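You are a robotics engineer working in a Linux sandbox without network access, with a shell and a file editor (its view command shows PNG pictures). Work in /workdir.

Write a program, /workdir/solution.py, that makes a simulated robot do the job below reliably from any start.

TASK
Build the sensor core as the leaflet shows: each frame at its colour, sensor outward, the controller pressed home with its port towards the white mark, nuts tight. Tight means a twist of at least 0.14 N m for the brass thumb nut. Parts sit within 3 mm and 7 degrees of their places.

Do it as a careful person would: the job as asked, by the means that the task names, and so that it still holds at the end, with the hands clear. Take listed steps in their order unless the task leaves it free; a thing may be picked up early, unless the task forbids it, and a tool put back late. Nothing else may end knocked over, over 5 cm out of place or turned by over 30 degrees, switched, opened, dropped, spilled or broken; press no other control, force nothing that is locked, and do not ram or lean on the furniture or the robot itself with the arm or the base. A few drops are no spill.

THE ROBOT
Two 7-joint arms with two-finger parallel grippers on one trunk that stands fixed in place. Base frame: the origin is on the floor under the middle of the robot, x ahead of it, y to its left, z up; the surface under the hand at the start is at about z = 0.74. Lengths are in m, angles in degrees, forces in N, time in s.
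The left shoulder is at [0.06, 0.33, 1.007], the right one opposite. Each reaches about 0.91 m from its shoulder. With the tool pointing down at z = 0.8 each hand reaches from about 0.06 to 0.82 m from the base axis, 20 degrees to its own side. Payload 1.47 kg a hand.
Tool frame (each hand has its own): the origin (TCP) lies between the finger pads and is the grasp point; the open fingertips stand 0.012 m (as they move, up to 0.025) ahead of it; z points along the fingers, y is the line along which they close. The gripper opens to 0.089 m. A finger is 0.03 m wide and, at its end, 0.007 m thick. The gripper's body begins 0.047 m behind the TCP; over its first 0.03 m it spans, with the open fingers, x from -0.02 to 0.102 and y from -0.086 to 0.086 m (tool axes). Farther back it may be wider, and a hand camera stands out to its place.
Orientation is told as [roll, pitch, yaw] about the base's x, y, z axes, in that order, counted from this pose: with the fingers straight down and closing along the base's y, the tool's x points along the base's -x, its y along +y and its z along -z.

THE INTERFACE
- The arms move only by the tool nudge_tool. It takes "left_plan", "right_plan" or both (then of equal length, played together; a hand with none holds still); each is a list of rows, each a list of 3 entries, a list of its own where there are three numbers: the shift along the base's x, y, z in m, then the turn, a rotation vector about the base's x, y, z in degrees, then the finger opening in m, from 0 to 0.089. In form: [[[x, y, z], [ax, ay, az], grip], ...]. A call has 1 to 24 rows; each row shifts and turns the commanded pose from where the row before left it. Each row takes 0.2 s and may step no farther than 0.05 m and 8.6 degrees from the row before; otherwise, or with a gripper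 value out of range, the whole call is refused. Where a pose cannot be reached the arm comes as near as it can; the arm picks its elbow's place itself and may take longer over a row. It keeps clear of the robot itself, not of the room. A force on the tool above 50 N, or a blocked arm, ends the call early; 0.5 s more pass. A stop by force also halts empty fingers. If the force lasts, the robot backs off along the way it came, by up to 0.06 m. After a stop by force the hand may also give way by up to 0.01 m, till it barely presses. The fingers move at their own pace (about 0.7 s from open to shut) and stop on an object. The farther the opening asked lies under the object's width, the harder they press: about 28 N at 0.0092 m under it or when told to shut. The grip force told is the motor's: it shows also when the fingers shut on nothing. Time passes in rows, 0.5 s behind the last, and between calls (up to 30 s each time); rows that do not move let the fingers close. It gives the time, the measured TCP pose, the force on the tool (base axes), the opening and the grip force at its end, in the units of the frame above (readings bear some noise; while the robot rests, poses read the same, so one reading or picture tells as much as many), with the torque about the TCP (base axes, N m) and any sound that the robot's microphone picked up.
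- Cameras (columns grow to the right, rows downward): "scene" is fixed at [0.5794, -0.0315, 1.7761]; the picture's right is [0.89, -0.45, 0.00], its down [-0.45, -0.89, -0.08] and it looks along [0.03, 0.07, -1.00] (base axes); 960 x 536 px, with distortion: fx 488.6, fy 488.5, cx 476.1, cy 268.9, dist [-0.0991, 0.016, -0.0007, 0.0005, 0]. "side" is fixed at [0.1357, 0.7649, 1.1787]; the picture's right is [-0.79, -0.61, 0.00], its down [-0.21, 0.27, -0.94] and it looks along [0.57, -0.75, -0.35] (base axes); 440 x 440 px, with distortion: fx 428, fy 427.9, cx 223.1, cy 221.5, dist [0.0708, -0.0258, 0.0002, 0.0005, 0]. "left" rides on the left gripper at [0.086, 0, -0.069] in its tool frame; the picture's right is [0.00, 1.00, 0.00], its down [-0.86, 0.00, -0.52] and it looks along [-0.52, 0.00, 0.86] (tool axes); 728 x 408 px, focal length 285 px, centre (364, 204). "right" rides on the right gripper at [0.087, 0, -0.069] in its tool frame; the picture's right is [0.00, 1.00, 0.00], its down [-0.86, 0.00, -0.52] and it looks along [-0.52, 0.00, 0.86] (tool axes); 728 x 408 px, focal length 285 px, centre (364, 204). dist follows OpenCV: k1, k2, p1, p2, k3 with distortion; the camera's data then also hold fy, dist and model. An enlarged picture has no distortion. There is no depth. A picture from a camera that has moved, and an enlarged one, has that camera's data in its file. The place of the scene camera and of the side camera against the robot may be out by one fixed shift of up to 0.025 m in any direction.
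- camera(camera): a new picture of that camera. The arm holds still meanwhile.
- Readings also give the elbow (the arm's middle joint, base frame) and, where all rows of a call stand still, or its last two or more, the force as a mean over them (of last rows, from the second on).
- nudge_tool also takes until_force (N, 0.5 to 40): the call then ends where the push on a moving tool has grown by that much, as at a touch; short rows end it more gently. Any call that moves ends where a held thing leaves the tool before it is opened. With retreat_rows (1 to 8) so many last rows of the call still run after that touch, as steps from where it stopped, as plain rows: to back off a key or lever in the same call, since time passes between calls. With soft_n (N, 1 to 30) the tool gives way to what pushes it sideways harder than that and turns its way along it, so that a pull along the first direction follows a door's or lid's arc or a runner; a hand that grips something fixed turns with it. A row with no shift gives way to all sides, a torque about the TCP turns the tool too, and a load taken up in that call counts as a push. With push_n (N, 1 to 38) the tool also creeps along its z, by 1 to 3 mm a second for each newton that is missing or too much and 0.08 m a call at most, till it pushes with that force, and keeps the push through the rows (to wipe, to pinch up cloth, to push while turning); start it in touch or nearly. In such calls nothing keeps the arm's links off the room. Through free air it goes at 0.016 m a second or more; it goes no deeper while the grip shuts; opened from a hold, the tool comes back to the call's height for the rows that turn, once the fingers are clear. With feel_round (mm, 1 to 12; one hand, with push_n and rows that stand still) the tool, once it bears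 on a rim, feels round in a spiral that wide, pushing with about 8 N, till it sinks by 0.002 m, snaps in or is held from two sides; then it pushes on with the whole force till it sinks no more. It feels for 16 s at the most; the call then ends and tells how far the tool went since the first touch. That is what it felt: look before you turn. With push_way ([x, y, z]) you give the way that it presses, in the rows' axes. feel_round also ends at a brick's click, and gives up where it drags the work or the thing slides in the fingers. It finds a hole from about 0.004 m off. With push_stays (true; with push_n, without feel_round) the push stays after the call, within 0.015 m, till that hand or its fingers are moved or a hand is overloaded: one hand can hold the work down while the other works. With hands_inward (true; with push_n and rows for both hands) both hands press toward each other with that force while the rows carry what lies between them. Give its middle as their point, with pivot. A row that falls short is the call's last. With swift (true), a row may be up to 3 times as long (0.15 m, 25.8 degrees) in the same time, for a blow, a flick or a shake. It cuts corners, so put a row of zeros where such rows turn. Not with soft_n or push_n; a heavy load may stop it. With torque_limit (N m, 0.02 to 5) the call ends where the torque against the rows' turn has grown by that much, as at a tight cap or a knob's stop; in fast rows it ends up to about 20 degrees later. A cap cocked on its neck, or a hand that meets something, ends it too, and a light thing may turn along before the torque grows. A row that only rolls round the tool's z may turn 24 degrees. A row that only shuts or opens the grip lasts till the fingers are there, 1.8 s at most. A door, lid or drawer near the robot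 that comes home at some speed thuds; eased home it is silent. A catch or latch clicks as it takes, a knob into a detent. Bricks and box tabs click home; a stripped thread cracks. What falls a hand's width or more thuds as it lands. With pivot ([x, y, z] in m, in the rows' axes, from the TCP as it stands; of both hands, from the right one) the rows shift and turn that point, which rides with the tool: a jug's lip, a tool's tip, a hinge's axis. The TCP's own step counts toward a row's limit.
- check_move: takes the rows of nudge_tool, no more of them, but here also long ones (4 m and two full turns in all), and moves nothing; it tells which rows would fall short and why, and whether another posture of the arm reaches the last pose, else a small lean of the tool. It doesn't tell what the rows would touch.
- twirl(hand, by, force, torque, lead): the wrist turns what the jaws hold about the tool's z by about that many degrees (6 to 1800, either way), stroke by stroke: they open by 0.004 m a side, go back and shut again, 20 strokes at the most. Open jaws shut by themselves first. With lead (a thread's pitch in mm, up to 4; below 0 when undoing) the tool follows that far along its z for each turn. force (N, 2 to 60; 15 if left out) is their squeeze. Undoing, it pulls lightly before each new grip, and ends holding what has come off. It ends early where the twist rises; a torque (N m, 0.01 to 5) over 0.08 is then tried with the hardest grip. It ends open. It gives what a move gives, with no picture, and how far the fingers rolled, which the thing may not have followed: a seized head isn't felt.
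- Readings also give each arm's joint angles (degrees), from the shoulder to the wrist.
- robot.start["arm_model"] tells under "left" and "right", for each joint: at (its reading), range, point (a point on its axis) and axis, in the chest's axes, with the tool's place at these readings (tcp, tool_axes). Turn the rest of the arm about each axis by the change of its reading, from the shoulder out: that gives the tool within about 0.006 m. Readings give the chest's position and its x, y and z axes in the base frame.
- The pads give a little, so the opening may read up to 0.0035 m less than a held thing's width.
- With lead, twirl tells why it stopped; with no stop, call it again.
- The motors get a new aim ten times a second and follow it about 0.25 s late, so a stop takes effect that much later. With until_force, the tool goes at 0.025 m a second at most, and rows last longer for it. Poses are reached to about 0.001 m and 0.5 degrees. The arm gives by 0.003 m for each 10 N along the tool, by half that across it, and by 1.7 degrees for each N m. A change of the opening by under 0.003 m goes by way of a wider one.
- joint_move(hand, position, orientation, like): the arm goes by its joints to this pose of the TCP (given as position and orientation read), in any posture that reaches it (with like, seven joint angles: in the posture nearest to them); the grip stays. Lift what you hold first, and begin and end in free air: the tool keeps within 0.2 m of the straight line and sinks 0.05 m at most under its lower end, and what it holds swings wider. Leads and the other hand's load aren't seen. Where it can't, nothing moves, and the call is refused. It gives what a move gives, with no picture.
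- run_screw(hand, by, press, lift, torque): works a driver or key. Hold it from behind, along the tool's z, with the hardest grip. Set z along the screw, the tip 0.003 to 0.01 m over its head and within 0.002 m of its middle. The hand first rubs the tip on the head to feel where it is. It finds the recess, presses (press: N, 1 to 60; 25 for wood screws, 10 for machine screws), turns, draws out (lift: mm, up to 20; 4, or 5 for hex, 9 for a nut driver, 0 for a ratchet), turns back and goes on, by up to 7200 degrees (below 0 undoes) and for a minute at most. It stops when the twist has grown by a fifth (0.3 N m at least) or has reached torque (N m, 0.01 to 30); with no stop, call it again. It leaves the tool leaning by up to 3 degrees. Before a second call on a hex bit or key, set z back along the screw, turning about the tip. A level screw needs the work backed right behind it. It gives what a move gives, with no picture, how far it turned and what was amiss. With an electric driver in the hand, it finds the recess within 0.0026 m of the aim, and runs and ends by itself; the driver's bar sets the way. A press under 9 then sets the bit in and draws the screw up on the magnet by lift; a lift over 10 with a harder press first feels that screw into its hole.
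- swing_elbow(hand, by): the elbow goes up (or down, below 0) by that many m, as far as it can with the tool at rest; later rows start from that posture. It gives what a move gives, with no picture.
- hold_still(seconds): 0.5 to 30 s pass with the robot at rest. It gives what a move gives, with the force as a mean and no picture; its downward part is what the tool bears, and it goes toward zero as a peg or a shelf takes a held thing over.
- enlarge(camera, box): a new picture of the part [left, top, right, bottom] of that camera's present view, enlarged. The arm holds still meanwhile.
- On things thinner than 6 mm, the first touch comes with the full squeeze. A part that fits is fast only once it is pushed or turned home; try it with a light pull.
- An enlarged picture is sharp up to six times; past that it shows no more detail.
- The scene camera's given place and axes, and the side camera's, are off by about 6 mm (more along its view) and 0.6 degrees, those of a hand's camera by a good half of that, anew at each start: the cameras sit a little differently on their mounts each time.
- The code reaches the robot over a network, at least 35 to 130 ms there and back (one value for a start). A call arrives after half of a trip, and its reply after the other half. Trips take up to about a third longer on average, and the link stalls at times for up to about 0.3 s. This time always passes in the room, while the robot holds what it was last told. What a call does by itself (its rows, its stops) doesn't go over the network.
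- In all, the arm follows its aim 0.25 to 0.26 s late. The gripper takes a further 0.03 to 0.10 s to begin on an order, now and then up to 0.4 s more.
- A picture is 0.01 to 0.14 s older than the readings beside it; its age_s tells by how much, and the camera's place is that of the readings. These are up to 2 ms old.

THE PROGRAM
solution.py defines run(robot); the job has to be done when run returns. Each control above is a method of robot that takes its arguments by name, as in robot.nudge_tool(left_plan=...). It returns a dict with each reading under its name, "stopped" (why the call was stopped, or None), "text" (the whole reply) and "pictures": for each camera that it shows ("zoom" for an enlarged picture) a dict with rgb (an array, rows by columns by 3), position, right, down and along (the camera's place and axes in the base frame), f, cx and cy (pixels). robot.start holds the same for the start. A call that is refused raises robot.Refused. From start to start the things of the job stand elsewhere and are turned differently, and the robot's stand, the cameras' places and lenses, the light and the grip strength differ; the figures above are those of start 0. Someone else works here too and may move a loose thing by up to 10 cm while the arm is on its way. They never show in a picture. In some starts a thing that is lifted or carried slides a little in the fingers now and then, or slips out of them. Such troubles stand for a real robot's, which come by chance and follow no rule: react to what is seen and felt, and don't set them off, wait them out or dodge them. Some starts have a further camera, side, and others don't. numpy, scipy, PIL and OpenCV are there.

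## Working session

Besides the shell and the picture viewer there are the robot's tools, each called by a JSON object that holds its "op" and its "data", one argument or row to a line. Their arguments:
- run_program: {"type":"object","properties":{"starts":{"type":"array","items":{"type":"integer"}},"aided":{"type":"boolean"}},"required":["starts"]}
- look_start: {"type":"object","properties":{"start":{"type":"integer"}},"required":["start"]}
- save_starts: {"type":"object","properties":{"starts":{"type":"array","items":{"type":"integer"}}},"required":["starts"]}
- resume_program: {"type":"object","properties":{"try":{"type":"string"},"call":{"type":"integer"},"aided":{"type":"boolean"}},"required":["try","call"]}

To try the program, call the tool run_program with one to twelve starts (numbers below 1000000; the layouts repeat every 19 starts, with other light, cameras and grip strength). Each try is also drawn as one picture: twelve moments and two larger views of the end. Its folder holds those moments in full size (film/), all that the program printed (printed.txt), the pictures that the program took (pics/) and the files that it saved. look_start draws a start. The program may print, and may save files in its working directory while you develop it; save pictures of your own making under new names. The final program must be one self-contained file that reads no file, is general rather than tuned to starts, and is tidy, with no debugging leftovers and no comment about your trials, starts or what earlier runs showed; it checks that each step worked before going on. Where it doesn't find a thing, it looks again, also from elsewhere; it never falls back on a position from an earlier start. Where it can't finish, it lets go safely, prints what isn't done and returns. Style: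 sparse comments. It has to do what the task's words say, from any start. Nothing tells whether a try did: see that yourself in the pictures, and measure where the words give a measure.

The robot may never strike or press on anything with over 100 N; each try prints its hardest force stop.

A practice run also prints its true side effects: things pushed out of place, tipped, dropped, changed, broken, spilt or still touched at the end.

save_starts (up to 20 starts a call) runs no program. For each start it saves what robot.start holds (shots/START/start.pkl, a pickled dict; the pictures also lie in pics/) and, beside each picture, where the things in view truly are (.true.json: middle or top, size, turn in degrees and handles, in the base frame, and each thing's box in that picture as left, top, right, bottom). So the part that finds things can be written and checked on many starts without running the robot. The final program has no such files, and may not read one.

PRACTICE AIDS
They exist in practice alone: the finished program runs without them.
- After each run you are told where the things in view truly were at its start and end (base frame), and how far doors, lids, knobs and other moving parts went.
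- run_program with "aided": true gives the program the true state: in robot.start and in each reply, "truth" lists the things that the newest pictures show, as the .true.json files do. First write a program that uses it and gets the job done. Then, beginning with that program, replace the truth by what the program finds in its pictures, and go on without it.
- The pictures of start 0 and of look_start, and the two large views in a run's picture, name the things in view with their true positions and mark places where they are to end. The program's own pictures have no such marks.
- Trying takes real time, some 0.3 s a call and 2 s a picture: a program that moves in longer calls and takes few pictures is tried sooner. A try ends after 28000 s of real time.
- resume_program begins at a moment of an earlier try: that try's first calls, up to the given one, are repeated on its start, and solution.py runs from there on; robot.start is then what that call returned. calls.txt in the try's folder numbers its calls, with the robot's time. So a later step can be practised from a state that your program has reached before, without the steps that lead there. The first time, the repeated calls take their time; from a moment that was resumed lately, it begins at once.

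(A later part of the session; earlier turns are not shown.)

```bash
cd /workdir && cat src/c_vision.py src/d_arm.py
```

```text
# ---------------------------------------------------------------- seeing

# hue, its spread, and the depths of colour at which it begins to count and counts in full
HUES = {"red": (28, 22, 0.2, 0.45), "orange": (49, 18, 0.12, 0.3), "yellow": (75, 18, 0.22, 0.45),
        "brass": (81, 23, 0.16, 0.33), "beige": (69, 40, 0.035, 0.075), "green": (165, 45, 0.15, 0.35),
        "blue": (-113, 45, 0.1, 0.3)}


def sample(image, u):
    u = np.ascontiguousarray(u - 0.5, np.float32)
    return cv2.remap(image, u.reshape(-1, u.shape[-2], 2), None, cv2.INTER_LINEAR,
                     borderMode=cv2.BORDER_REPLICATE).reshape(*u.shape[:-1], -1)


def tones(rgb):
    """Lightness and two colour opponents on a log scale, so that shade leaves the colours be."""
    r, g, b = np.moveaxis(np.log(rgb.astype(np.float32) + 16), -1, 0)
    return np.stack([(r + g + b) / 3, r - g, (r + g) / 2 - b], -1)


def ramp(x, low, high):
    return np.clip((x - low) / (high - low), 0, 1)


def likeness(colour, tone, grey):
    """From 0 to 1: how well the tones go by that name, where the table has that grey."""
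    light, a, b = np.moveaxis(tone - grey, -1, 0)
    depth = np.hypot(a, b)
    if colour == "dark":
        return ramp(-light, 0.5, 0.95) * ramp(-depth, -0.8, -0.55)
    if colour == "vivid":
        return ramp(depth, 0.14, 0.3)
    hue, width, low, high = HUES[colour]
    like = ramp(depth, low, high) * np.exp(-(wrap(np.degrees(np.arctan2(b, a)) - hue) / width) ** 4)
    if colour == "beige":
        return like * ramp(-depth, -0.4, -0.25)
    if colour == "brass":
        glare = ramp(tone[..., 0] + tone[..., 2] / 3, 5.5, 5.56) * ramp(light, 0.05, 0.15)
        return np.maximum(like, 0.85 * glare)
    return like


def slopes(image, blur):
    image = cv2.GaussianBlur(image, (0, 0), blur)
    return [cv2.Sobel(image, cv2.CV_32F, *order, scale=1 / 8) for order in ((1, 0), (0, 1))]


class View:
    """A picture with its camera's pose; hiders are the shapes known to stand in the way."""

    def __init__(self, picture, camera, hiders=()):
        self.rgb, self.f = picture["rgb"], picture["f"]
        self.centre = np.array([picture["cx"], picture["cy"]])
        self.size = np.array(self.rgb.shape[1::-1])
        self.camera, self.hiders, self.levels = camera, list(hiders), {}

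    @property
    def eye(self):
        return self.camera[:3, 3]

    @cached_property
    def tones(self):
        return tones(self.rgb)

    @cached_property
    def slopes(self):
        return slopes(self.tones, 0.9)

    def project(self, points):
        local = (points - self.eye) @ self.camera[:3, :3]
        return self.centre + self.f * local[..., :2] / np.maximum(local[..., 2:], 1e-3)

    def inside(self, u, border=4):
        return ((u > border) & (u < self.size - border)).all(-1)

    @cached_property
    def grey(self):
        line = np.linspace(0, 1, 40)
        u = self.project(np.array([[0.3 + 0.5 * a, b - 0.5, TABLE] for a in line for b in line]))
        if self.inside(u).sum() < 200:
            u = np.array(list(product(line, line))) * self.size
        tone = sample(self.tones, u[self.inside(u)][None])[0]
        return np.median(tone[tone[:, 0] >= np.percentile(tone[:, 0], 25)], 0)

    def colours(self, shape, T, hiders=()):
        """For each of the shape's colour marks in sight: whether it should show, and how well it does."""
        points = apply(T, np.array([p for _, p in shape.marks]))
        u = self.project(points)
        seen = self.inside(u)
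        for other, where in [(shape, T), *self.hiders, *hiders]:
            seen &= ~other.hides(apply(inv(where), points), apply(inv(where), self.eye), 0)
        tone = sample(self.tones, u[None] + np.array([[-0.7, -0.7], [0.7, 0.7]])[:, None]).mean(0)
        return [(" " not in name, likeness(name.split()[-1], t, self.grey))
                for (name, _), t, ok in zip(shape.marks, tone, seen) if ok]

    def outline(self, shape, T, hiders=(), most=700):
        """Visible edge points, their pixels and normals, and the pixels' motion per metre."""
        points, along = shape.seen(T, self.eye, [*self.hiders, *hiders], most)
        u = self.project(points)
        keep = self.inside(u)
        points, along, u = points[keep], along[keep], u[keep]
        motion = np.stack([self.project(points + e * 1e-5) - u for e in np.eye(3)], -1) * 1e5
        tangent = unit(np.einsum("nij,nj->ni", motion, along))
        return points, u, np.c_[-tangent[:, 1], tangent[:, 0]], motion

    def match(self, shape, T, reach, hiders=()):
        """For each edge point: its place, its normal, the offset to the picture's edge and a weight."""
        points, u, normal, motion = self.outline(shape, T, hiders)
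        if len(points) < 3:
            return np.zeros((0, 3)), np.zeros((0, 3)), np.zeros(0), np.zeros(0)
        pull = np.einsum("ni,nij->nj", normal, motion)
        scale = np.linalg.norm(pull, axis=1)
        span = max(reach * np.median(scale), 1.5)
        steps = np.arange(-np.ceil(span) - 1, np.ceil(span) + 1.1, 0.5)
        tangent = np.c_[normal[:, 1], -normal[:, 0]]
        spots = (u[:, None, None] + steps[:, None] * normal[:, None, None]
                 + np.array([-1.5, 0, 1.5])[:, None, None] * tangent[:, None, None])
        across = sum(sample(g, spots).mean(1) * normal[:, k, None, None] for k, g in enumerate(self.slopes))
        aside = sum(sample(g, spots[:, 1]) * tangent[:, k, None, None] for k, g in enumerate(self.slopes))
        strength = np.linalg.norm(across, axis=-1)
        left, here, right = strength[:, :-2], strength[:, 1:-1], strength[:, 2:]
        peak = (here >= left) & (here > right) & (here > 1.7 * np.linalg.norm(aside, axis=-1)[:, 1:-1])
        merit = peak * np.sqrt(here) * np.exp(-(steps[1:-1] / span) ** 2)
        pick = np.arange(len(u)), merit.argmax(1)
        bend = np.minimum(left[pick] - 2 * here[pick] + right[pick], -1e-9)
        offset = steps[1:-1][pick[1]] + 0.25 * np.clip((left[pick] - right[pick]) / bend, -1, 1)
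        weight = peak[pick] * here[pick] ** 2 / (here[pick] ** 2 + 0.025 ** 2)
        return points, pull / scale[:, None], offset / scale, weight

    def grain(self, shrink):
        """Edge directions as doubled angles, in a picture made smaller."""
        shrink = 1.25 ** max(0, round(np.log(shrink) / np.log(1.25)))
        if shrink not in self.levels:
            small = cv2.resize(self.tones, None, fx=1 / shrink, fy=1 / shrink, interpolation=cv2.INTER_AREA)
            gx, gy = slopes(small, 0.7)
            xx, xy, yy = (gx * gx).sum(-1), (gx * gy).sum(-1), (gy * gy).sum(-1)
            field = np.stack([xx - yy, 2 * xy], -1) / (xx + yy + 0.04 ** 2)[..., None]
            self.levels[shrink] = cv2.GaussianBlur(field, (0, 0), 0.6)
        return self.levels[shrink], shrink


def sweep(shape, poses, views, shifts, step, hiders=(), keep=4):
    """The best few of all the poses under all the shifts, with their scores."""
    scores = np.zeros((len(poses), len(shifts)))
    for k, T in enumerate(poses):
        count = 0
        for view in views:
            points, u, normal, motion = view.outline(shape, T, hiders, 220)
            if len(points) < 3:
                continue
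            field, shrink = view.grain(0.8 * step * view.f / norm(apply(T, shape.middle) - view.eye))
            spots = (u + (shifts @ motion.reshape(-1, 3).T).reshape(len(shifts), -1, 2)) / shrink
            doubled = np.c_[normal[:, 0] ** 2 - normal[:, 1] ** 2, 2 * normal[:, 0] * normal[:, 1]]
            scores[k] += sample(field, spots).reshape(len(shifts), -1) @ doubled.ravel()
            count += len(points)
        scores[k] /= count + 10
    found = []
    for index in np.argsort(-scores, axis=None)[:60 * keep]:
        k, j = divmod(index, len(shifts))
        T = shifted(poses[k], shifts[j])
        if all(np.abs(apply(T, shape.corners) - apply(other, shape.corners)).max() > 3 * step for _, other in found):
            found.append((scores[k, j], T))
            if len(found) == keep:
                break
    return found


def tint(shape, T, views, hiders=()):
    """Near 1 where the colours are as they should be, near 0 where they are not."""
    marks = np.array([m for view in views for m in view.colours(shape, T, hiders)], float).reshape(-1, 2)
    wanted, like = marks.T
    return (wanted @ like) / (wanted.sum() + 0.3) - ((1 - wanted) @ like) / ((1 - wanted).sum() + 1)


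def spots(shape, rest, headings, view, centre, span, keep, step=0.003):
    """The poses within span of the centre at which the picture's colours suit the shape best."""
    border = int((shape.radius + 0.03) / step)
    nx, ny = (np.asarray(span) / step * np.ones(2)).astype(int)
    x, y = np.meshgrid(*(c + np.arange(-n - border, n + border + 1) * step for c, n in zip(centre, (nx, ny))),
                       indexing="ij")
    blurred = cv2.GaussianBlur(view.tones, (0, 0), 0.3 * step * view.f / (view.eye[2] - TABLE))

    @lru_cache
    def plan_view(colour, level):
        u = view.project(np.stack([x, y, np.full_like(x, TABLE + level * step)], -1))
        return (likeness(colour, sample(blurred, u), view.grey) * view.inside(u)).astype(np.float32)

    marks = [(name, apply(rest, p)) for name, p in shape.marks
             if not shape.hides(p[None], apply(inv(rest), 10 * EZ), 0)[0] or " " not in name]
    wanted = np.array([" " not in name for name, _ in marks])
    weights = np.where(wanted, 1 / wanted.sum(), -1 / max(1, (~wanted).sum()))
    scores = np.zeros((len(headings), 2 * nx + 1, 2 * ny + 1), np.float32)
    for score, angle in zip(scores, headings):
        R = rz(angle)
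        for (name, point), weight in zip(marks, weights):
            i, j, level = np.round(R @ point / step).astype(int) + (border, border, 0)
            score += weight * plan_view(name.split()[-1], level)[i:i + 2 * nx + 1, j:j + 2 * ny + 1]
    best, found = scores.max(0), []
    while len(found) < keep and best.max() > 0.15:
        i, j = np.unravel_index(best.argmax(), best.shape)
        place = x[i + border, j + border], y[i + border, j + border], TABLE
        found.append((best[i, j], pose(rz(headings[scores[:, i, j].argmax()]), place) @ rest))
        best[max(0, i - 5):i + 6, max(0, j - 5):j + 6] = 0
    return found


def stitched(pictures, camera):
    """One view out of several enlargements from the same place."""
    f = np.median([p["f"] for p in pictures])
    boxes = [(np.array([[0, 0], p["rgb"].shape[1::-1]]) - (p["cx"], p["cy"])) * f / p["f"] for p in pictures]
    low = np.min(boxes, (0, 1))
    size = tuple((np.max(boxes, (0, 1)) - low).astype(int))
    whole = np.zeros((*size[::-1], 3), np.uint8) + np.median(pictures[0]["rgb"], (0, 1)).astype(np.uint8)
    for p, box in sorted(zip(pictures, boxes), key=lambda pair: pair[0]["f"]):
        scale = f / p["f"]
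        warp = np.c_[np.eye(2) * scale, box[0] - low + (scale - 1) / 2]
        cv2.warpAffine(p["rgb"], warp, size, whole, borderMode=cv2.BORDER_TRANSPARENT)
    return View({"rgb": whole, "f": f, "cx": -low[0], "cy": -low[1]}, camera)


def grid(span, step, first=EX, second=EY):
    line = np.arange(-round(span / step), round(span / step) + 1) * step
    return np.array([a * first + b * second for a in line for b in line if np.hypot(a, b) <= span * 1.1])


def robust_solve(J, offset, weight, reach, stiffness, drift):
    """One weighted least-squares step, held back by a prior from which the estimate is `drift` away."""
    x = np.zeros(J.shape[1])
    for _ in range(5):
        w = weight / (1 + ((offset - J @ x) / max(0.35 * reach, 0.12 * MM)) ** 2) / (0.5 * MM) ** 2
        x = np.linalg.solve((J.T * w) @ J + np.diag(stiffness), (J.T * w) @ offset - stiffness * drift)
    return x


def twist_rows(points, normals, about, axes):
    return np.c_[normals @ axes, np.radians(np.cross(points - about, normals)) @ axes]


def twisted(T, x, about, axes):
    return shifted(turned(T, axes @ x[3:], about), axes @ x[:3])


def agreement(shape, T, views, hiders=()):
    """The share of the shape's visible edges that the pictures show where they should be."""
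    hits = count = 0
    for view in views:
        _, _, offset, weight = view.match(shape, T, 0.5 * MM, hiders)
        pixel = norm(apply(T, shape.middle) - view.eye) / view.f
        hits += (weight * np.exp(-(offset / max(0.4 * MM, 1.3 * pixel)) ** 2)).sum()
        count += len(weight)
    return hits / (count + 5)


def fit(shape, T, views, play, axes=np.eye(3), about=None, hiders=(), reaches=(1.6, 1.0, 0.6, 0.4)):
    """Pulls a pose onto the pictures' edges; play is its spread in mm and degrees along the axes."""
    about = apply(T, shape.middle) if about is None else about
    stiffness = 1 / (np.array(play, float) * [MM, MM, MM, 1, 1, 1]) ** 2
    x, now = np.zeros(6), T
    for reach in np.array(reaches) * MM:
        points, normals, offset, weight = map(np.concatenate, zip(*(v.match(shape, now, reach, hiders) for v in views)))
        J = twist_rows(points, normals, about + axes @ x[:3], axes)
        x = x + robust_solve(J, offset, weight, reach, stiffness, x)
        now = twisted(T, x, about, axes)
    return agreement(shape, now, views, hiders), now


def calibrate(shape, T, views, reaches=(2.5, 1.5, 1.0, 0.6, 0.4, 0.4)):
    """Finds the hand camera's offset on its mount from several views of one level thing."""
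    stiffness = 1 / np.array([0.02, 0.02, 0.002, 0.03, 0.03, 10, 0.005, 0.005, 0.005, 0.6, 0.6, 0.6]) ** 2
    given, about = [v.camera for v in views], apply(T, shape.middle)
    x, now = np.zeros(12), T
    for reach in np.array(reaches) * MM:
        rows = []
        for view in views:
            points, normals, offset, weight = view.match(shape, now, reach)
            rows.append(np.c_[twist_rows(points, normals, about, np.eye(3)),
                              -twist_rows(points, normals, view.eye, view.camera[:3, :3]), offset, weight])
        rows = np.vstack(rows)
        x = x + robust_solve(rows[:, :12], rows[:, 12], rows[:, 13], reach, stiffness, x)
        now, mount = twisted(T, x[:6], about, np.eye(3)), pose(rot(x[9:]), x[6:9])
        for view, camera in zip(views, given):
            view.camera = camera @ mount
    return mount, now


# ---------------------------------------------------------------- the arms

LENS = np.array([0.0866, 0, -0.0693])
LENS_AXES = np.array([[0, -0.8563, -0.5165], [1, 0, 0], [0, -0.5165, 0.8563]])
OPEN = 0.089


def tool(p, yaw, lean=(0, 0, 0)):
    return pose(rot(lean) @ rz(yaw) @ DOWN, p)


def split(T):
    """A tool pose's lean from straight down, as a rotation vector, and its yaw."""
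    lean = unit(np.cross(-EZ, T[:3, 2])) * between(-EZ, T[:3, 2])
    return lean, heading(rot(-lean) @ T[:3, 1]) - 90


def stance(point, azimuth, distance, slant=20.0, off_axis=20.0, aside=0.0):
    """The tool pose whose camera sees the point from that azimuth, at that slant from the vertical."""
    R = rz(azimuth + 180) @ rot(EY * (off_axis - slant)) @ DOWN
    return pose(R, point - R @ (LENS + distance * rot(-EY * off_axis) @ rot(EX * aside) @ EZ))


def zoom_box(pixels, size):
    """A box of the picture's proportions round the pixels."""
    low, high = np.clip(pixels.min(0), 0, size), np.clip(pixels.max(0), 0, size)
    half = size * np.clip(((high - low + 8) / size).max(), 1 / 6, 1) / 2
    middle = np.clip((low + high) / 2, half, size - half)
    return [int(round(v)) for v in (*(middle - half), *(middle + half))]


def camera_pose(picture):
    u, _, vt = np.linalg.svd(np.array([picture["right"], picture["down"], picture["along"]]).T)
    return pose(u @ vt, picture["position"])


class Arm:
    def __init__(self, robot, readings, name):
        self.robot, self.readings, self.name = robot, readings, name
        self.side = 1 if name == "left" else -1
        self.shoulder = np.array([0.06, 0.33 * self.side, 1.007])
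        self.grip, self.aim, self.mount = min(self.gap, OPEN), self.T, np.eye(4)
        self.lens = robot.start["pictures"][name]
        self.load = self.held = self.pinch = None

    def read(self, what):
        return np.array(self.readings[f"{self.name}_{what}"], float)

    @property
    def T(self):
        R = Rotation.from_euler("xyz", self.read("orientation"), degrees=True).as_matrix()
        return pose(R @ DOWN, self.read("position"))

    @property
    def gap(self):
        return float(self.read("finger_gap"))

    @property
    def force(self):
        return self.read("ft_force")

    def call(self, control, **arguments):
        reply = getattr(self.robot, control)(**arguments)
        self.readings.update(reply)
        return reply

    def wrist(self, T):
        """How far the wrist is wound, from 0 to 360; at both ends the camera faces the shoulder."""
        return (self.side * (split(T)[1] - heading(T[:3, 3] - self.shoulder)) + 10) % 360 - 10

    def stretch(self, T):
        d = T[:3, 3] - 0.247 * T[:3, 2] - self.shoulder
        axial = d @ T[:3, 2]
        return np.hypot(axial, norm(d - axial * T[:3, 2]) - 0.076)

    def line(self, start, goal, step):
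        """Poses from start to goal, turning the way round that the wrist can go."""
        (lean0, yaw0), (lean1, yaw1) = split(start), split(goal)
        swing = wrap(heading(goal[:3, 3] - self.shoulder) - heading(start[:3, 3] - self.shoulder))
        turn = self.side * (self.wrist(goal) - self.wrist(start)) + swing
        shift = goal[:3, 3] - start[:3, 3]
        count = int(max(norm(shift) / step, (norm(lean1 - lean0) + abs(turn)) / 7.5)) + 1
        return [tool(start[:3, 3] + shift * s, yaw0 + turn * s, lean0 + (lean1 - lean0) * s)
                for s in np.arange(1, count + 1) / count]

    def rows(self, start, poses):
        return [[(b[:3, 3] - a[:3, 3]).tolist(), rotvec(b[:3, :3] @ a[:3, :3].T).tolist(), self.grip]
                for a, b in zip([start, *poses], poses)]

    def play(self, rows, **options):
        for k in range(0, len(rows), 24):
            reply = self.call("nudge_tool", **{f"{self.name}_plan": rows[k:k + 24]}, **options)
            if reply["stopped"]:
                note("stop", self.name, reply["stopped"], self.force)  #dbg
                self.aim = self.T
                break
            for shift, turn, _ in rows[k:k + 24]:
                self.aim = pose(rot(turn) @ self.aim[:3, :3], self.aim[:3, 3] + shift)
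        return reply["stopped"]

    def move(self, *goals, step=0.04, **options):
        poses = [self.aim]
        for goal in goals:
            poses += self.line(poses[-1], goal, step)
        return self.play(self.rows(poses[0], poses[1:]), **options)

    def miss(self, goal, point):
        """The shift of a point in the tool frame, and the turn, that are left to reach the goal."""
        return apply(goal, point) - apply(self.T, point), rotvec(goal[:3, :3] @ self.T[:3, :3].T)

    def steer(self, shift, turn, point, count=1, **options):
        """Shifts that point and turns about it; turns finer than the arm can make are left out."""
        turn = np.clip(np.where(np.abs(turn) > 0.3, 0.8 * turn, 0), -5, 5)
        lever = self.T[:3, :3] @ point
        shift = shift + lever - rot(turn) @ lever
        count = max(count, int(norm(shift) / 0.02) + 1)
        return self.play([[(shift / count).tolist(), (turn / count).tolist(), self.grip]] * count, **options)

    def settle(self, goal, point=np.zeros(3), within=0.7 * MM):
        for _ in range(6):
            shift, turn = self.miss(goal, point)
            if np.abs(shift).max() < within and np.abs(turn).max() < 0.45:
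                return
            self.steer(0.8 * shift, turn, point)

    def fingers(self, opening):
        self.grip = float(np.clip(opening, 0, OPEN))
        self.play(self.rows(self.aim, [self.aim]))

    @property
    def hand(self):
        return hand_shape(round(self.gap / MM)), self.T

    def reaches(self, T):
        return (self.stretch(T) < 0.638 and 25 < self.wrist(T) < 318
                and norm((T[:3, 3] - 0.247 * T[:3, 2] - self.shoulder)[:2]) > 0.2)

    def view(self, points=None):
        """A picture from the hand's camera, enlarged round the points if there are any."""
        self.call("hold_still", seconds=0.5)
        if points is None:
            picture = self.robot.camera(camera=self.name)["pictures"][self.name]
        else:
            whole = View(self.lens, self.T @ pose(LENS_AXES, LENS) @ self.mount)
            box = zoom_box(whole.project(points), whole.size)
            picture = self.robot.enlarge(camera=self.name, box=box)["pictures"]["zoom"]
        axes = camera_pose(picture)[:3, :3]
        camera = pose(axes, self.T[:3, 3] + axes @ LENS_AXES.T @ LENS)
        fingers = Shape()
        fingers.solids = self.hand[0].solids[:6]
        return View(picture, camera @ self.mount, [(fingers, self.T)])
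```

```bash
cd /workdir && cat src/e_kinds.py src/f_bench.py
```

```text
# ---------------------------------------------------------------- the kinds of things

@dataclass(frozen=True)
class Pinch:
    """A place to grip, in mm: the fingers close along `across` with their tips `depth` past the centre."""
    centre: tuple
    across: tuple
    width: float
    depth: float


@dataclass(eq=False)
class Kind:
    """A rest is a pose in which the thing can lie on the table; after `period` degrees it looks the same."""
    name: str
    shape: Shape
    period: float
    rests: list
    pinches: tuple = ()

    @property
    def stable(self):
        return [rest for rest in self.rests if np.abs(rest[2, :3]).max() > 0.99]

    def tipping(self, rest):
        """From how far off a rest the thing still drops back into it, with a good margin."""
        corners = apply(rest, self.shape.corners)
        return 0.55 * np.degrees(np.arctan2(np.ptp(corners[:, :2], axis=0).min(), np.ptp(corners[:, 2])))

    def headings(self, rest, step):
        period = self.period if abs(rest[2, 2]) > 0.99 else 360
        return np.linspace(0, period, int(period / step) + 1, endpoint=False)


@dataclass(eq=False)
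class Thing:
    kind: Kind
    T: np.ndarray
    score: float = 0.0
    measured: bool = False
    seated: bool = False

    @property
    def body(self):
        return self.kind.shape, self.T

    @property
    def middle(self):
        return apply(self.T, self.kind.shape.middle)

    @property
    def corners(self):
        return apply(self.T, self.kind.shape.corners)


def resting(shape, turn=(0, 0, 0), height=0.0):
    R = rot(turn)
    middle = R @ shape.middle
    return pose(R, (-middle[0], -middle[1], height * MM - (shape.corners @ R[2]).min()))


def kind(name, shape, period, rests, *pinches):
    return Kind(name, shape, period, [resting(shape, *rest) for rest in rests], pinches)


def all_round(height, width, depth, step):
    return [Pinch((0, 0, height), tuple(towards(a)), width, depth) for a in range(0, 180, step)]


X, Y, Z = (1, 0, 0), (0, 1, 0), (0, 0, 1)
UPRIGHT, RAISED, FLIPPED = ((0, 0, 0), 0), ((0, 0, 0), 8), ((180, 0, 0), 0)
BASE = kind("base", base_shape(), 360, [UPRIGHT], Pinch((-38.5, 0, 33), X, 6.8, 9), Pinch((38.5, 0, 33), X, 6.8, 9))
BATTERY = kind("battery", battery_shape(), 360, [UPRIGHT], Pinch((0, 0, 10.5), Y, 27.4, 5))
MOTOR = kind("motor", motor_shape(), 180, [UPRIGHT], *all_round(13, 34.8, 6, 90))
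DECK = kind("deck", deck_shape(), 360, [((0, 0, 0), 10), UPRIGHT],
            Pinch((0, 0, 7), Y, 29, 3.5), Pinch((0, 0, 0.8), Y, 44, 3))
CONTROLLER = kind("controller", controller_shape(), 360, [UPRIGHT], Pinch((0, 0, 8.8), Y, 29.1, 3))
POSTS = kind("post", post_shape(), 90, [RAISED], *all_round(70, 17.8, 10, 90))
FRAMES = {colour: kind(f"{colour} frame", frame_shape(colour), 360, [((90, 0, 0), 4.3)], Pinch((0, 37.3, 0), Z, 2, 10))
          for colour in SIDES}
TOP = kind("top frame", top_shape(), 90, [UPRIGHT], *all_round(19, 22, 9, 45))
NUT = kind("nut", nut_shape(), 1, [UPRIGHT, RAISED, FLIPPED, ((48, 0, 0), 0), ((90, 0, 0), 0)], *all_round(8, 22, 4, 15))
STAND = kind("stand", stand_shape(), 360, [UPRIGHT])
RACK = kind("rack", rack_shape(), 180, [UPRIGHT])

LEVEL, FREE = (5, 5, 0.05, 0.02, 0.02, 5), (4, 4, 4, 5, 5, 5)


def judged(kind, T, views, hiders=(), play=LEVEL, reaches=(1.6, 1.0, 0.6)):
    """The thing as fitted from that pose, scored by its edges and its colours."""
    edges, T = fit(kind.shape, T, views, play, hiders=hiders, reaches=reaches)
    return Thing(kind, T, np.sqrt(edges * max(0.0, tint(kind.shape, T, views, hiders))))


def levelled(thing):
    """The pose without the small tilt that a fit leaves on a thing that rests."""
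    for rest in thing.kind.stable:
        up = thing.T[:3, :3] @ rest[2, :3]
        if between(up, EZ) < np.degrees(0.0009 / thing.kind.shape.radius):
            return turned(thing.T, np.degrees(np.cross(up, EZ)), thing.middle)
    return thing.T


def refined(kind, T, views, span, turns, hiders=(), play=LEVEL, step=0.0015):
    """The best fit near a pose, within a span and over the given turns about the vertical."""
    middle = apply(T, kind.shape.middle)
    poses = [turned(T, EZ * angle, middle) for angle in turns]
    found = sweep(kind.shape, poses, views, grid(span, step), step, hiders, keep=min(3, len(poses)))
    return max((judged(kind, T, views, hiders, play) for _, T in found), key=lambda thing: thing.score)


def search(kind, view, centre, span, rests=None, keep=3, hiders=()):
    """Things of a kind in a picture, the likeliest first."""
    fine, found = np.degrees(0.0025 / kind.shape.radius), []
    for rest in kind.rests[:1] if rests is None else rests:
        seeds = spots(kind.shape, rest, kind.headings(rest, max(6, 1.5 * fine)), view, centre, span, keep)
        for score, T in seeds:
            if score > 0.55 * seeds[0][0]:
                turns = kind.headings(rest, fine)
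                if kind.shape.radius > 0.085:
                    turns = np.arange(-6, 7) * fine
                found.append(refined(kind, T, [view], 0.009, turns, hiders))
    return sorted(found, key=lambda thing: -thing.score)


@dataclass(frozen=True, eq=False)
class Step:
    """A part's seat in the core, how far above it the fit begins (mm), and the tool's greatest lean there."""
    kind: Kind
    seat: np.ndarray
    entry: float
    lean: float

    def seats(self):
        return [self.seat @ at(yaw=a) for a in range(0, 360, max(15, int(self.kind.period)))]


RODS = quarters([ROD, ROD])
STEPS = [
    Step(BATTERY, at(0, -19, PLATE), 3.3, 20),
    Step(MOTOR, at(0, 19.5, PLATE), 3.3, 20),
    Step(DECK, at(0, 0, SUPPORT), 5.7, 16),
    Step(CONTROLLER, at(0, 0, SUPPORT + 4.6), 5.5, 8),
    *(Step(POSTS, at(x, y, PLATE), ROD_TIP - PLATE, 50) for x, y in RODS),
    *(Step(FRAMES[colour], at(yaw=SIDES[colour] + 90) @ at(0, -ROD, PLATE + 41.5) @ pose(rot(EX * 90)), 72.5, 50)
      for colour in ("blue", "green", "red", "yellow")),
    Step(TOP, at(0, 0, PLATE + POST), ROD_TIP - PLATE - POST, 20),
    *(Step(NUT, at(x, y, PLATE + POST + 3), ROD_TIP - PLATE - POST - 3, 6) for x, y in RODS),
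]

# ---------------------------------------------------------------- finding things

AREA = (0.58, 0.02), (0.33, 0.55)
WANTED = {BASE: 1, STAND: 1, RACK: 1, TOP: 1, DECK: 1, BATTERY: 1, MOTOR: 1, CONTROLLER: 1, NUT: 4}


def ball(middle, radius):
    return middle + np.vstack([np.eye(3), -np.eye(3)]) * radius


def around(points, margin):
    return np.vstack([points + shift for shift in ball(0, margin)])


class Bench:
    """What lies where, and how the arms get about among it."""

    def __init__(self, robot):
        readings = dict(robot.start)
        self.robot, self.arms = robot, [Arm(robot, readings, name) for name in ("left", "right")]
        self.things, self.phantoms, self.core, self.scene_shift = [], [], None, np.zeros(3)

    def other(self, arm):
        return self.arms[arm is self.arms[0]]

    def nearest(self, point):
        return min(self.arms, key=lambda arm: norm(arm.shoulder - point))

    def loose(self, kind):
        return [thing for thing in self.things if thing.kind is kind and not thing.seated]

    def near(self, point, reach, *but):
        return [thing.body for thing in self.things
                if thing not in but and norm(thing.middle - point) < reach + thing.kind.shape.radius]

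    def clearance(self, points, *but):
        """How near the points come to any thing, up to 30 mm."""
        least = 0.03
        for thing in self.things:
            close = points[np.linalg.norm(points - thing.middle, axis=1) < thing.kind.shape.radius + least]
            if thing not in but and len(close):
                least = min(least, thing.kind.shape.gap(apply(inv(thing.T), close)))
        return least

    def above_all(self, arm, T):
        """The pose raised till the hand and its load pass over everything."""
        tops = [thing.corners[:, 2].max() for thing in self.things if thing is not arm.load]
        points = apply(T, arm.hand[0].corners)
        if arm.load:
            points = np.vstack([points, apply(T @ arm.held, arm.load.kind.shape.corners)])
        return lifted(T, max(0, max([TABLE + ROD_TIP * MM, *tops]) + 0.022 - points[:, 2].min()))

    def rise(self, arm):
        top = self.above_all(arm, arm.aim)
        if top[2, 3] - arm.aim[2, 3] > 0.003:
            arm.move(top, step=0.015 if arm.load else 0.03)

    def travel(self, arm, goal):
        """Up, across and carefully down."""
        self.rise(arm)
        over = self.above_all(arm, goal)
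        line = arm.line(arm.aim, over, 0.025 if arm.load else 0.035)
        stopped = arm.play(arm.rows(arm.aim, [self.above_all(arm, T) for T in line]))
        if not stopped and over[2, 3] - goal[2, 3] > 0.003:
            stopped = arm.move(goal, step=0.01, until_force=8)
        shift, turn = arm.miss(goal, np.zeros(3))
        if stopped or norm(shift) > 0.012 or norm(turn) > 3:
            note("short", shift * 1e3, turn, arm.read("joint angles"), arm.wrist(goal), arm.stretch(goal))  #dbg
            arm.aim = arm.T
            raise Trouble(f"the {arm.name} hand did not get there")

    def park(self, arm):
        home = tool((0.28, 0.44, 1.02), 150) if arm.side > 0 else tool((0.29, -0.33, 1.02), -110)
        if norm(arm.T[:3, 3] - home[:3, 3]) > 0.02:
            self.travel(arm, home)

    def look(self, arm, point, wrists, distance, slant, zoom=None, **style):
        """A view of the point with the first of these windings of the wrist that the arm can take."""
        for more, wrist in product((0, 12, 24), wrists):
            T = stance(point, heading(arm.shoulder - point) + arm.side * wrist, distance, slant + more, **style)
            if arm.reaches(T) and arm.reaches(self.above_all(arm, T)):
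                self.travel(arm, self.above_all(arm, T))
                return arm.view(zoom)
        raise Trouble(f"the {arm.name} hand cannot look there")

    def overview(self):
        for arm in self.arms:
            self.park(arm)
        picture = self.robot.start["pictures"]["scene"]
        whole = View(picture, shifted(camera_pose(picture), self.scene_shift))
        tiles = []
        for (x0, x1), (y0, y1) in product(((0.24, 0.62), (0.53, 0.91)), ((-0.56, -0.12), (-0.2, 0.24), (0.16, 0.6))):
            box = zoom_box(whole.project(np.c_[rect(x0, x1, y0, y1), [TABLE] * 4]), whole.size)
            tiles.append(self.robot.enlarge(camera="scene", box=box)["pictures"]["zoom"])
        keep("overview", tiles=tiles)  #dbg
        return stitched(tiles, whole.camera)

    def lookouts(self):
        """Views of the whole table: from above, and then from either hand."""
        yield self.overview(), *AREA
        for wrists, x, y in product(((50, 70), (300, 280)), (0.68, 0.44), (-0.12, -0.34, 0.12, 0.36)):
            point = np.array([x, y, TABLE])
            arm = self.nearest(point)
            self.park(self.other(arm))
            yield self.look(arm, point, wrists, 0.36, 22, ball(point, 0.17)), point[:2], 0.17

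    def is_new(self, thing, *but):
        """Whether a sighting is neither a thing that is known already nor a part of one."""
        for other in self.things + self.phantoms:
            if other in but:
                continue
            if other.kind is thing.kind and norm(other.middle - thing.middle) < 0.016:
                return False
            shape = other.kind.shape
            inside = np.abs(apply(inv(other.T), thing.middle) - shape.middle) < shape.corners.max(0) - shape.middle
            if other in self.things and not other.measured and other.kind is not STAND and inside[:2].all():
                return False
        return True

    def notice(self, kind, view, centre, span, rests=None):
        missing = WANTED.get(kind, 4 if kind is POSTS else 1) - sum(thing.kind is kind for thing in self.things)
        for thing in search(kind, view, centre, span, rests, keep=2 * missing + 2):
            if missing and thing.score > 0.4 and self.is_new(thing):
                note("noticed", thing)  #dbg
                self.things.append(thing)
                missing -= 1

    def review(self, view, point, *but):
        """Corrects the places of the things near a point that were only seen from afar."""
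        for thing in self.things:
            if not thing.measured and thing not in but and norm(thing.middle - point) < 0.13 + thing.kind.shape.radius:
                better = refined(thing.kind, thing.T, [view], 0.015, (-2, 0, 2), self.near(thing.middle, 0.06, thing))
                if better.score > 0.5:
                    thing.T, thing.measured = better.T, True

    def locate(self, thing):
        """Measures a thing from two sides, also if it has moved a little; tells whether it is there."""
        kind, arm = thing.kind, self.nearest(thing.middle)
        self.park(self.other(arm))
        wide = self.look(arm, thing.middle, (55, 40, 75), 0.3, 24, ball(thing.middle, kind.shape.radius + 0.11))
        self.review(wide, thing.middle, thing)
        hiders = self.near(thing.middle, 0.1, thing)
        turns = [a + b for a in (0, 180)[:1 + (kind.period == 360)] for b in (-4, 0, 4)]
        guesses = [refined(kind, thing.T, [wide], 0.02, turns, hiders)]
        if kind is NUT:
            guesses += search(kind, wide, thing.middle, 0.02, kind.rests, 1, hiders)
        if max(guess.score for guess in guesses) < 0.55:
            guesses += search(kind, wide, thing.middle, 0.13, kind.rests, 3, self.near(thing.middle, 0.2, thing))
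        guesses = sorted((g for g in guesses if g.score > 0.25 and self.is_new(g, thing)), key=lambda g: -g.score)
        snap("wide", [wide], guesses[:1], [thing])  #dbg
        if not guesses:
            return False
        middle = guesses[0].middle
        hiders = self.near(middle, 0.1, thing)
        close = self.look(arm, middle, (140, 120, 300, 312), 0.26, 24, around(guesses[0].corners, 0.015))
        best = max((refined(kind, guess.T, [wide, close], 0.006, turns[1::3], hiders, FREE)
                    for guess in guesses[:5] if norm(guess.middle - middle) < 0.02), key=lambda g: g.score)
        note("located", best, "from", guesses[:3], "was", thing)  #dbg
        snap("close", [wide, close], [best])  #dbg
        if best.score < 0.45:
            return False
        thing.T, thing.score, thing.measured = levelled(best), best.score, True
        return True

    def find(self, kind):
        """A loose thing of that kind, measured from close by."""
        lookouts = self.lookouts()
        while True:
            for thing in sorted(self.loose(kind), key=lambda thing: -thing.score):
                if self.locate(thing):
                    return thing
                self.things.remove(thing)
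                self.phantoms.append(thing)
            lookout = next(lookouts, None)
            if lookout is None:
                self.phantoms = []
                raise Lost(f"the {kind.name} is nowhere to be seen")
            self.notice(kind, *lookout, kind.rests)

    def move_core(self, T):
        change = T @ inv(self.core.T)
        for thing in self.things:
            if thing.seated:
                thing.T = change @ thing.T

    def calibrate(self, arm):
        """Finds how the hand's camera really sits, and where the base really is."""
        self.park(self.other(arm))
        for attempt in range(3):
            core, middle = self.core, self.core.middle - EZ * 0.025
            wide = self.look(arm, middle, (55 + 15 * attempt, 40), 0.36, 22, ball(middle, 0.2))
            guesses = [refined(BASE, core.T, [wide], 0.035, (-3, 0, 3), step=0.002)]
            if guesses[0].score < 0.5:
                guesses += search(BASE, wide, middle, 0.14)
            guess = max(guesses, key=lambda g: g.score)
            middle, views = guess.middle - EZ * 0.025, []
            for wrist, distance, slant, off_axis, aside in ((45, 0.27, 14, 24, 22), (95, 0.36, 38, 22, -18),
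                                                            (160, 0.27, 12, 12, 0), (230, 0.3, 20, 26, 20),
                                                            (280, 0.28, 30, 12, -22), (310, 0.38, 36, 24, 0)):
                wrists = [wrist + (a if wrist > 180 else -a) for a in (0, 20, 40, 60, 80)] + [50, 305]
                views.append(self.look(arm, middle, wrists, distance, slant, around(guess.corners, 0.008),
                                       off_axis=off_axis, aside=aside))
            change, T = calibrate(BASE.shape, guess.T, views)
            scores = [agreement(BASE.shape, T, [view]) for view in views]
            note("calibrated", arm.name, change, T, np.round(scores, 2))  #dbg
            snap("calib", views, [Thing(BASE, T)])  #dbg
            self.move_core(T)
            if min(scores) > 0.45:
                arm.mount = arm.mount @ change
                return
        raise Trouble(f"the {arm.name} camera does not agree with itself")

    def survey(self):
        """Finds the base and all that is in plain sight, and makes sure of the cameras."""
        for view, centre, span in self.lookouts():
            for kind in WANTED:
                self.notice(kind, view, centre, span)
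            if all(self.loose(kind) for kind in (BASE, STAND, RACK)):
                break
        else:
            raise Lost("the base, the posts or the frames are nowhere to be seen")
        (self.core,), (stand,), (rack,) = (self.loose(kind) for kind in (BASE, STAND, RACK))
        self.core.seated = self.core.measured = True
        self.things += [Thing(POSTS, stand.T @ at(24, y, 8), 0.6) for y in (72, 24, -24, -72)]
        slots = [rack.T @ at(0, y, 45.8) @ pose(rot(EX * 90)) for y in (-66, -22, 22, 66)]
        self.things += [Thing(kind, T, 0.6) for kind, T in zip(FRAMES.values(), slots)]
        snap("survey", [view], self.things)  #dbg
        seen, arm = self.core.T, self.nearest(self.core.middle)
        self.calibrate(arm)
        shift = (self.core.T - seen)[:3, 3] * (1, 1, 0)
        if norm(shift) < 0.035:
            self.scene_shift = shift
            for thing in self.things:
                if thing is not self.core:
                    thing.T = shifted(thing.T, shift)
        return arm

    def sort_frames(self):
        """Tells which frame stands in which slot of the rack."""
        frames = [thing for thing in self.things if thing.kind in FRAMES.values()]
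        middle = np.mean([frame.middle for frame in frames], 0)
        arm = self.nearest(middle)
        self.park(self.other(arm))
        views = [self.look(arm, middle, wrists, 0.34, 28, ball(middle, 0.12)) for wrists in ((45, 60), (110, 90, 300))]
        (rack,) = self.loose(RACK)
        change = refined(RACK, rack.T, views, 0.02, (-2, 0, 2), [frame.body for frame in frames]).T @ inv(rack.T)
        for thing in (rack, *frames):
            thing.T = change @ thing.T
        tints = []
        for frame in frames:
            hiders = self.near(middle, 0.1, frame)
            poses = [frame.T, turned(frame.T, EZ * 180, frame.middle)]
            frame.T = fit(frame.kind.shape, sweep(frame.kind.shape, poses, views, grid(0.006, 0.001), 0.001, hiders, 1)[0][1],
                          views, FREE, hiders=hiders)[1]
            tints.append({kind: tint(kind.shape, frame.T, views, hiders) for kind in FRAMES.values()})
        order = max(permutations(FRAMES.values()), key=lambda kinds: sum(t[k] for t, k in zip(tints, kinds)))
        for frame, kind in zip(frames, order):
            frame.kind, frame.measured = kind, True
        note("frames", frames, [np.round(list(t.values()), 2) for t in tints])  #dbg
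        snap("frames", views, [*frames, rack])  #dbg
```

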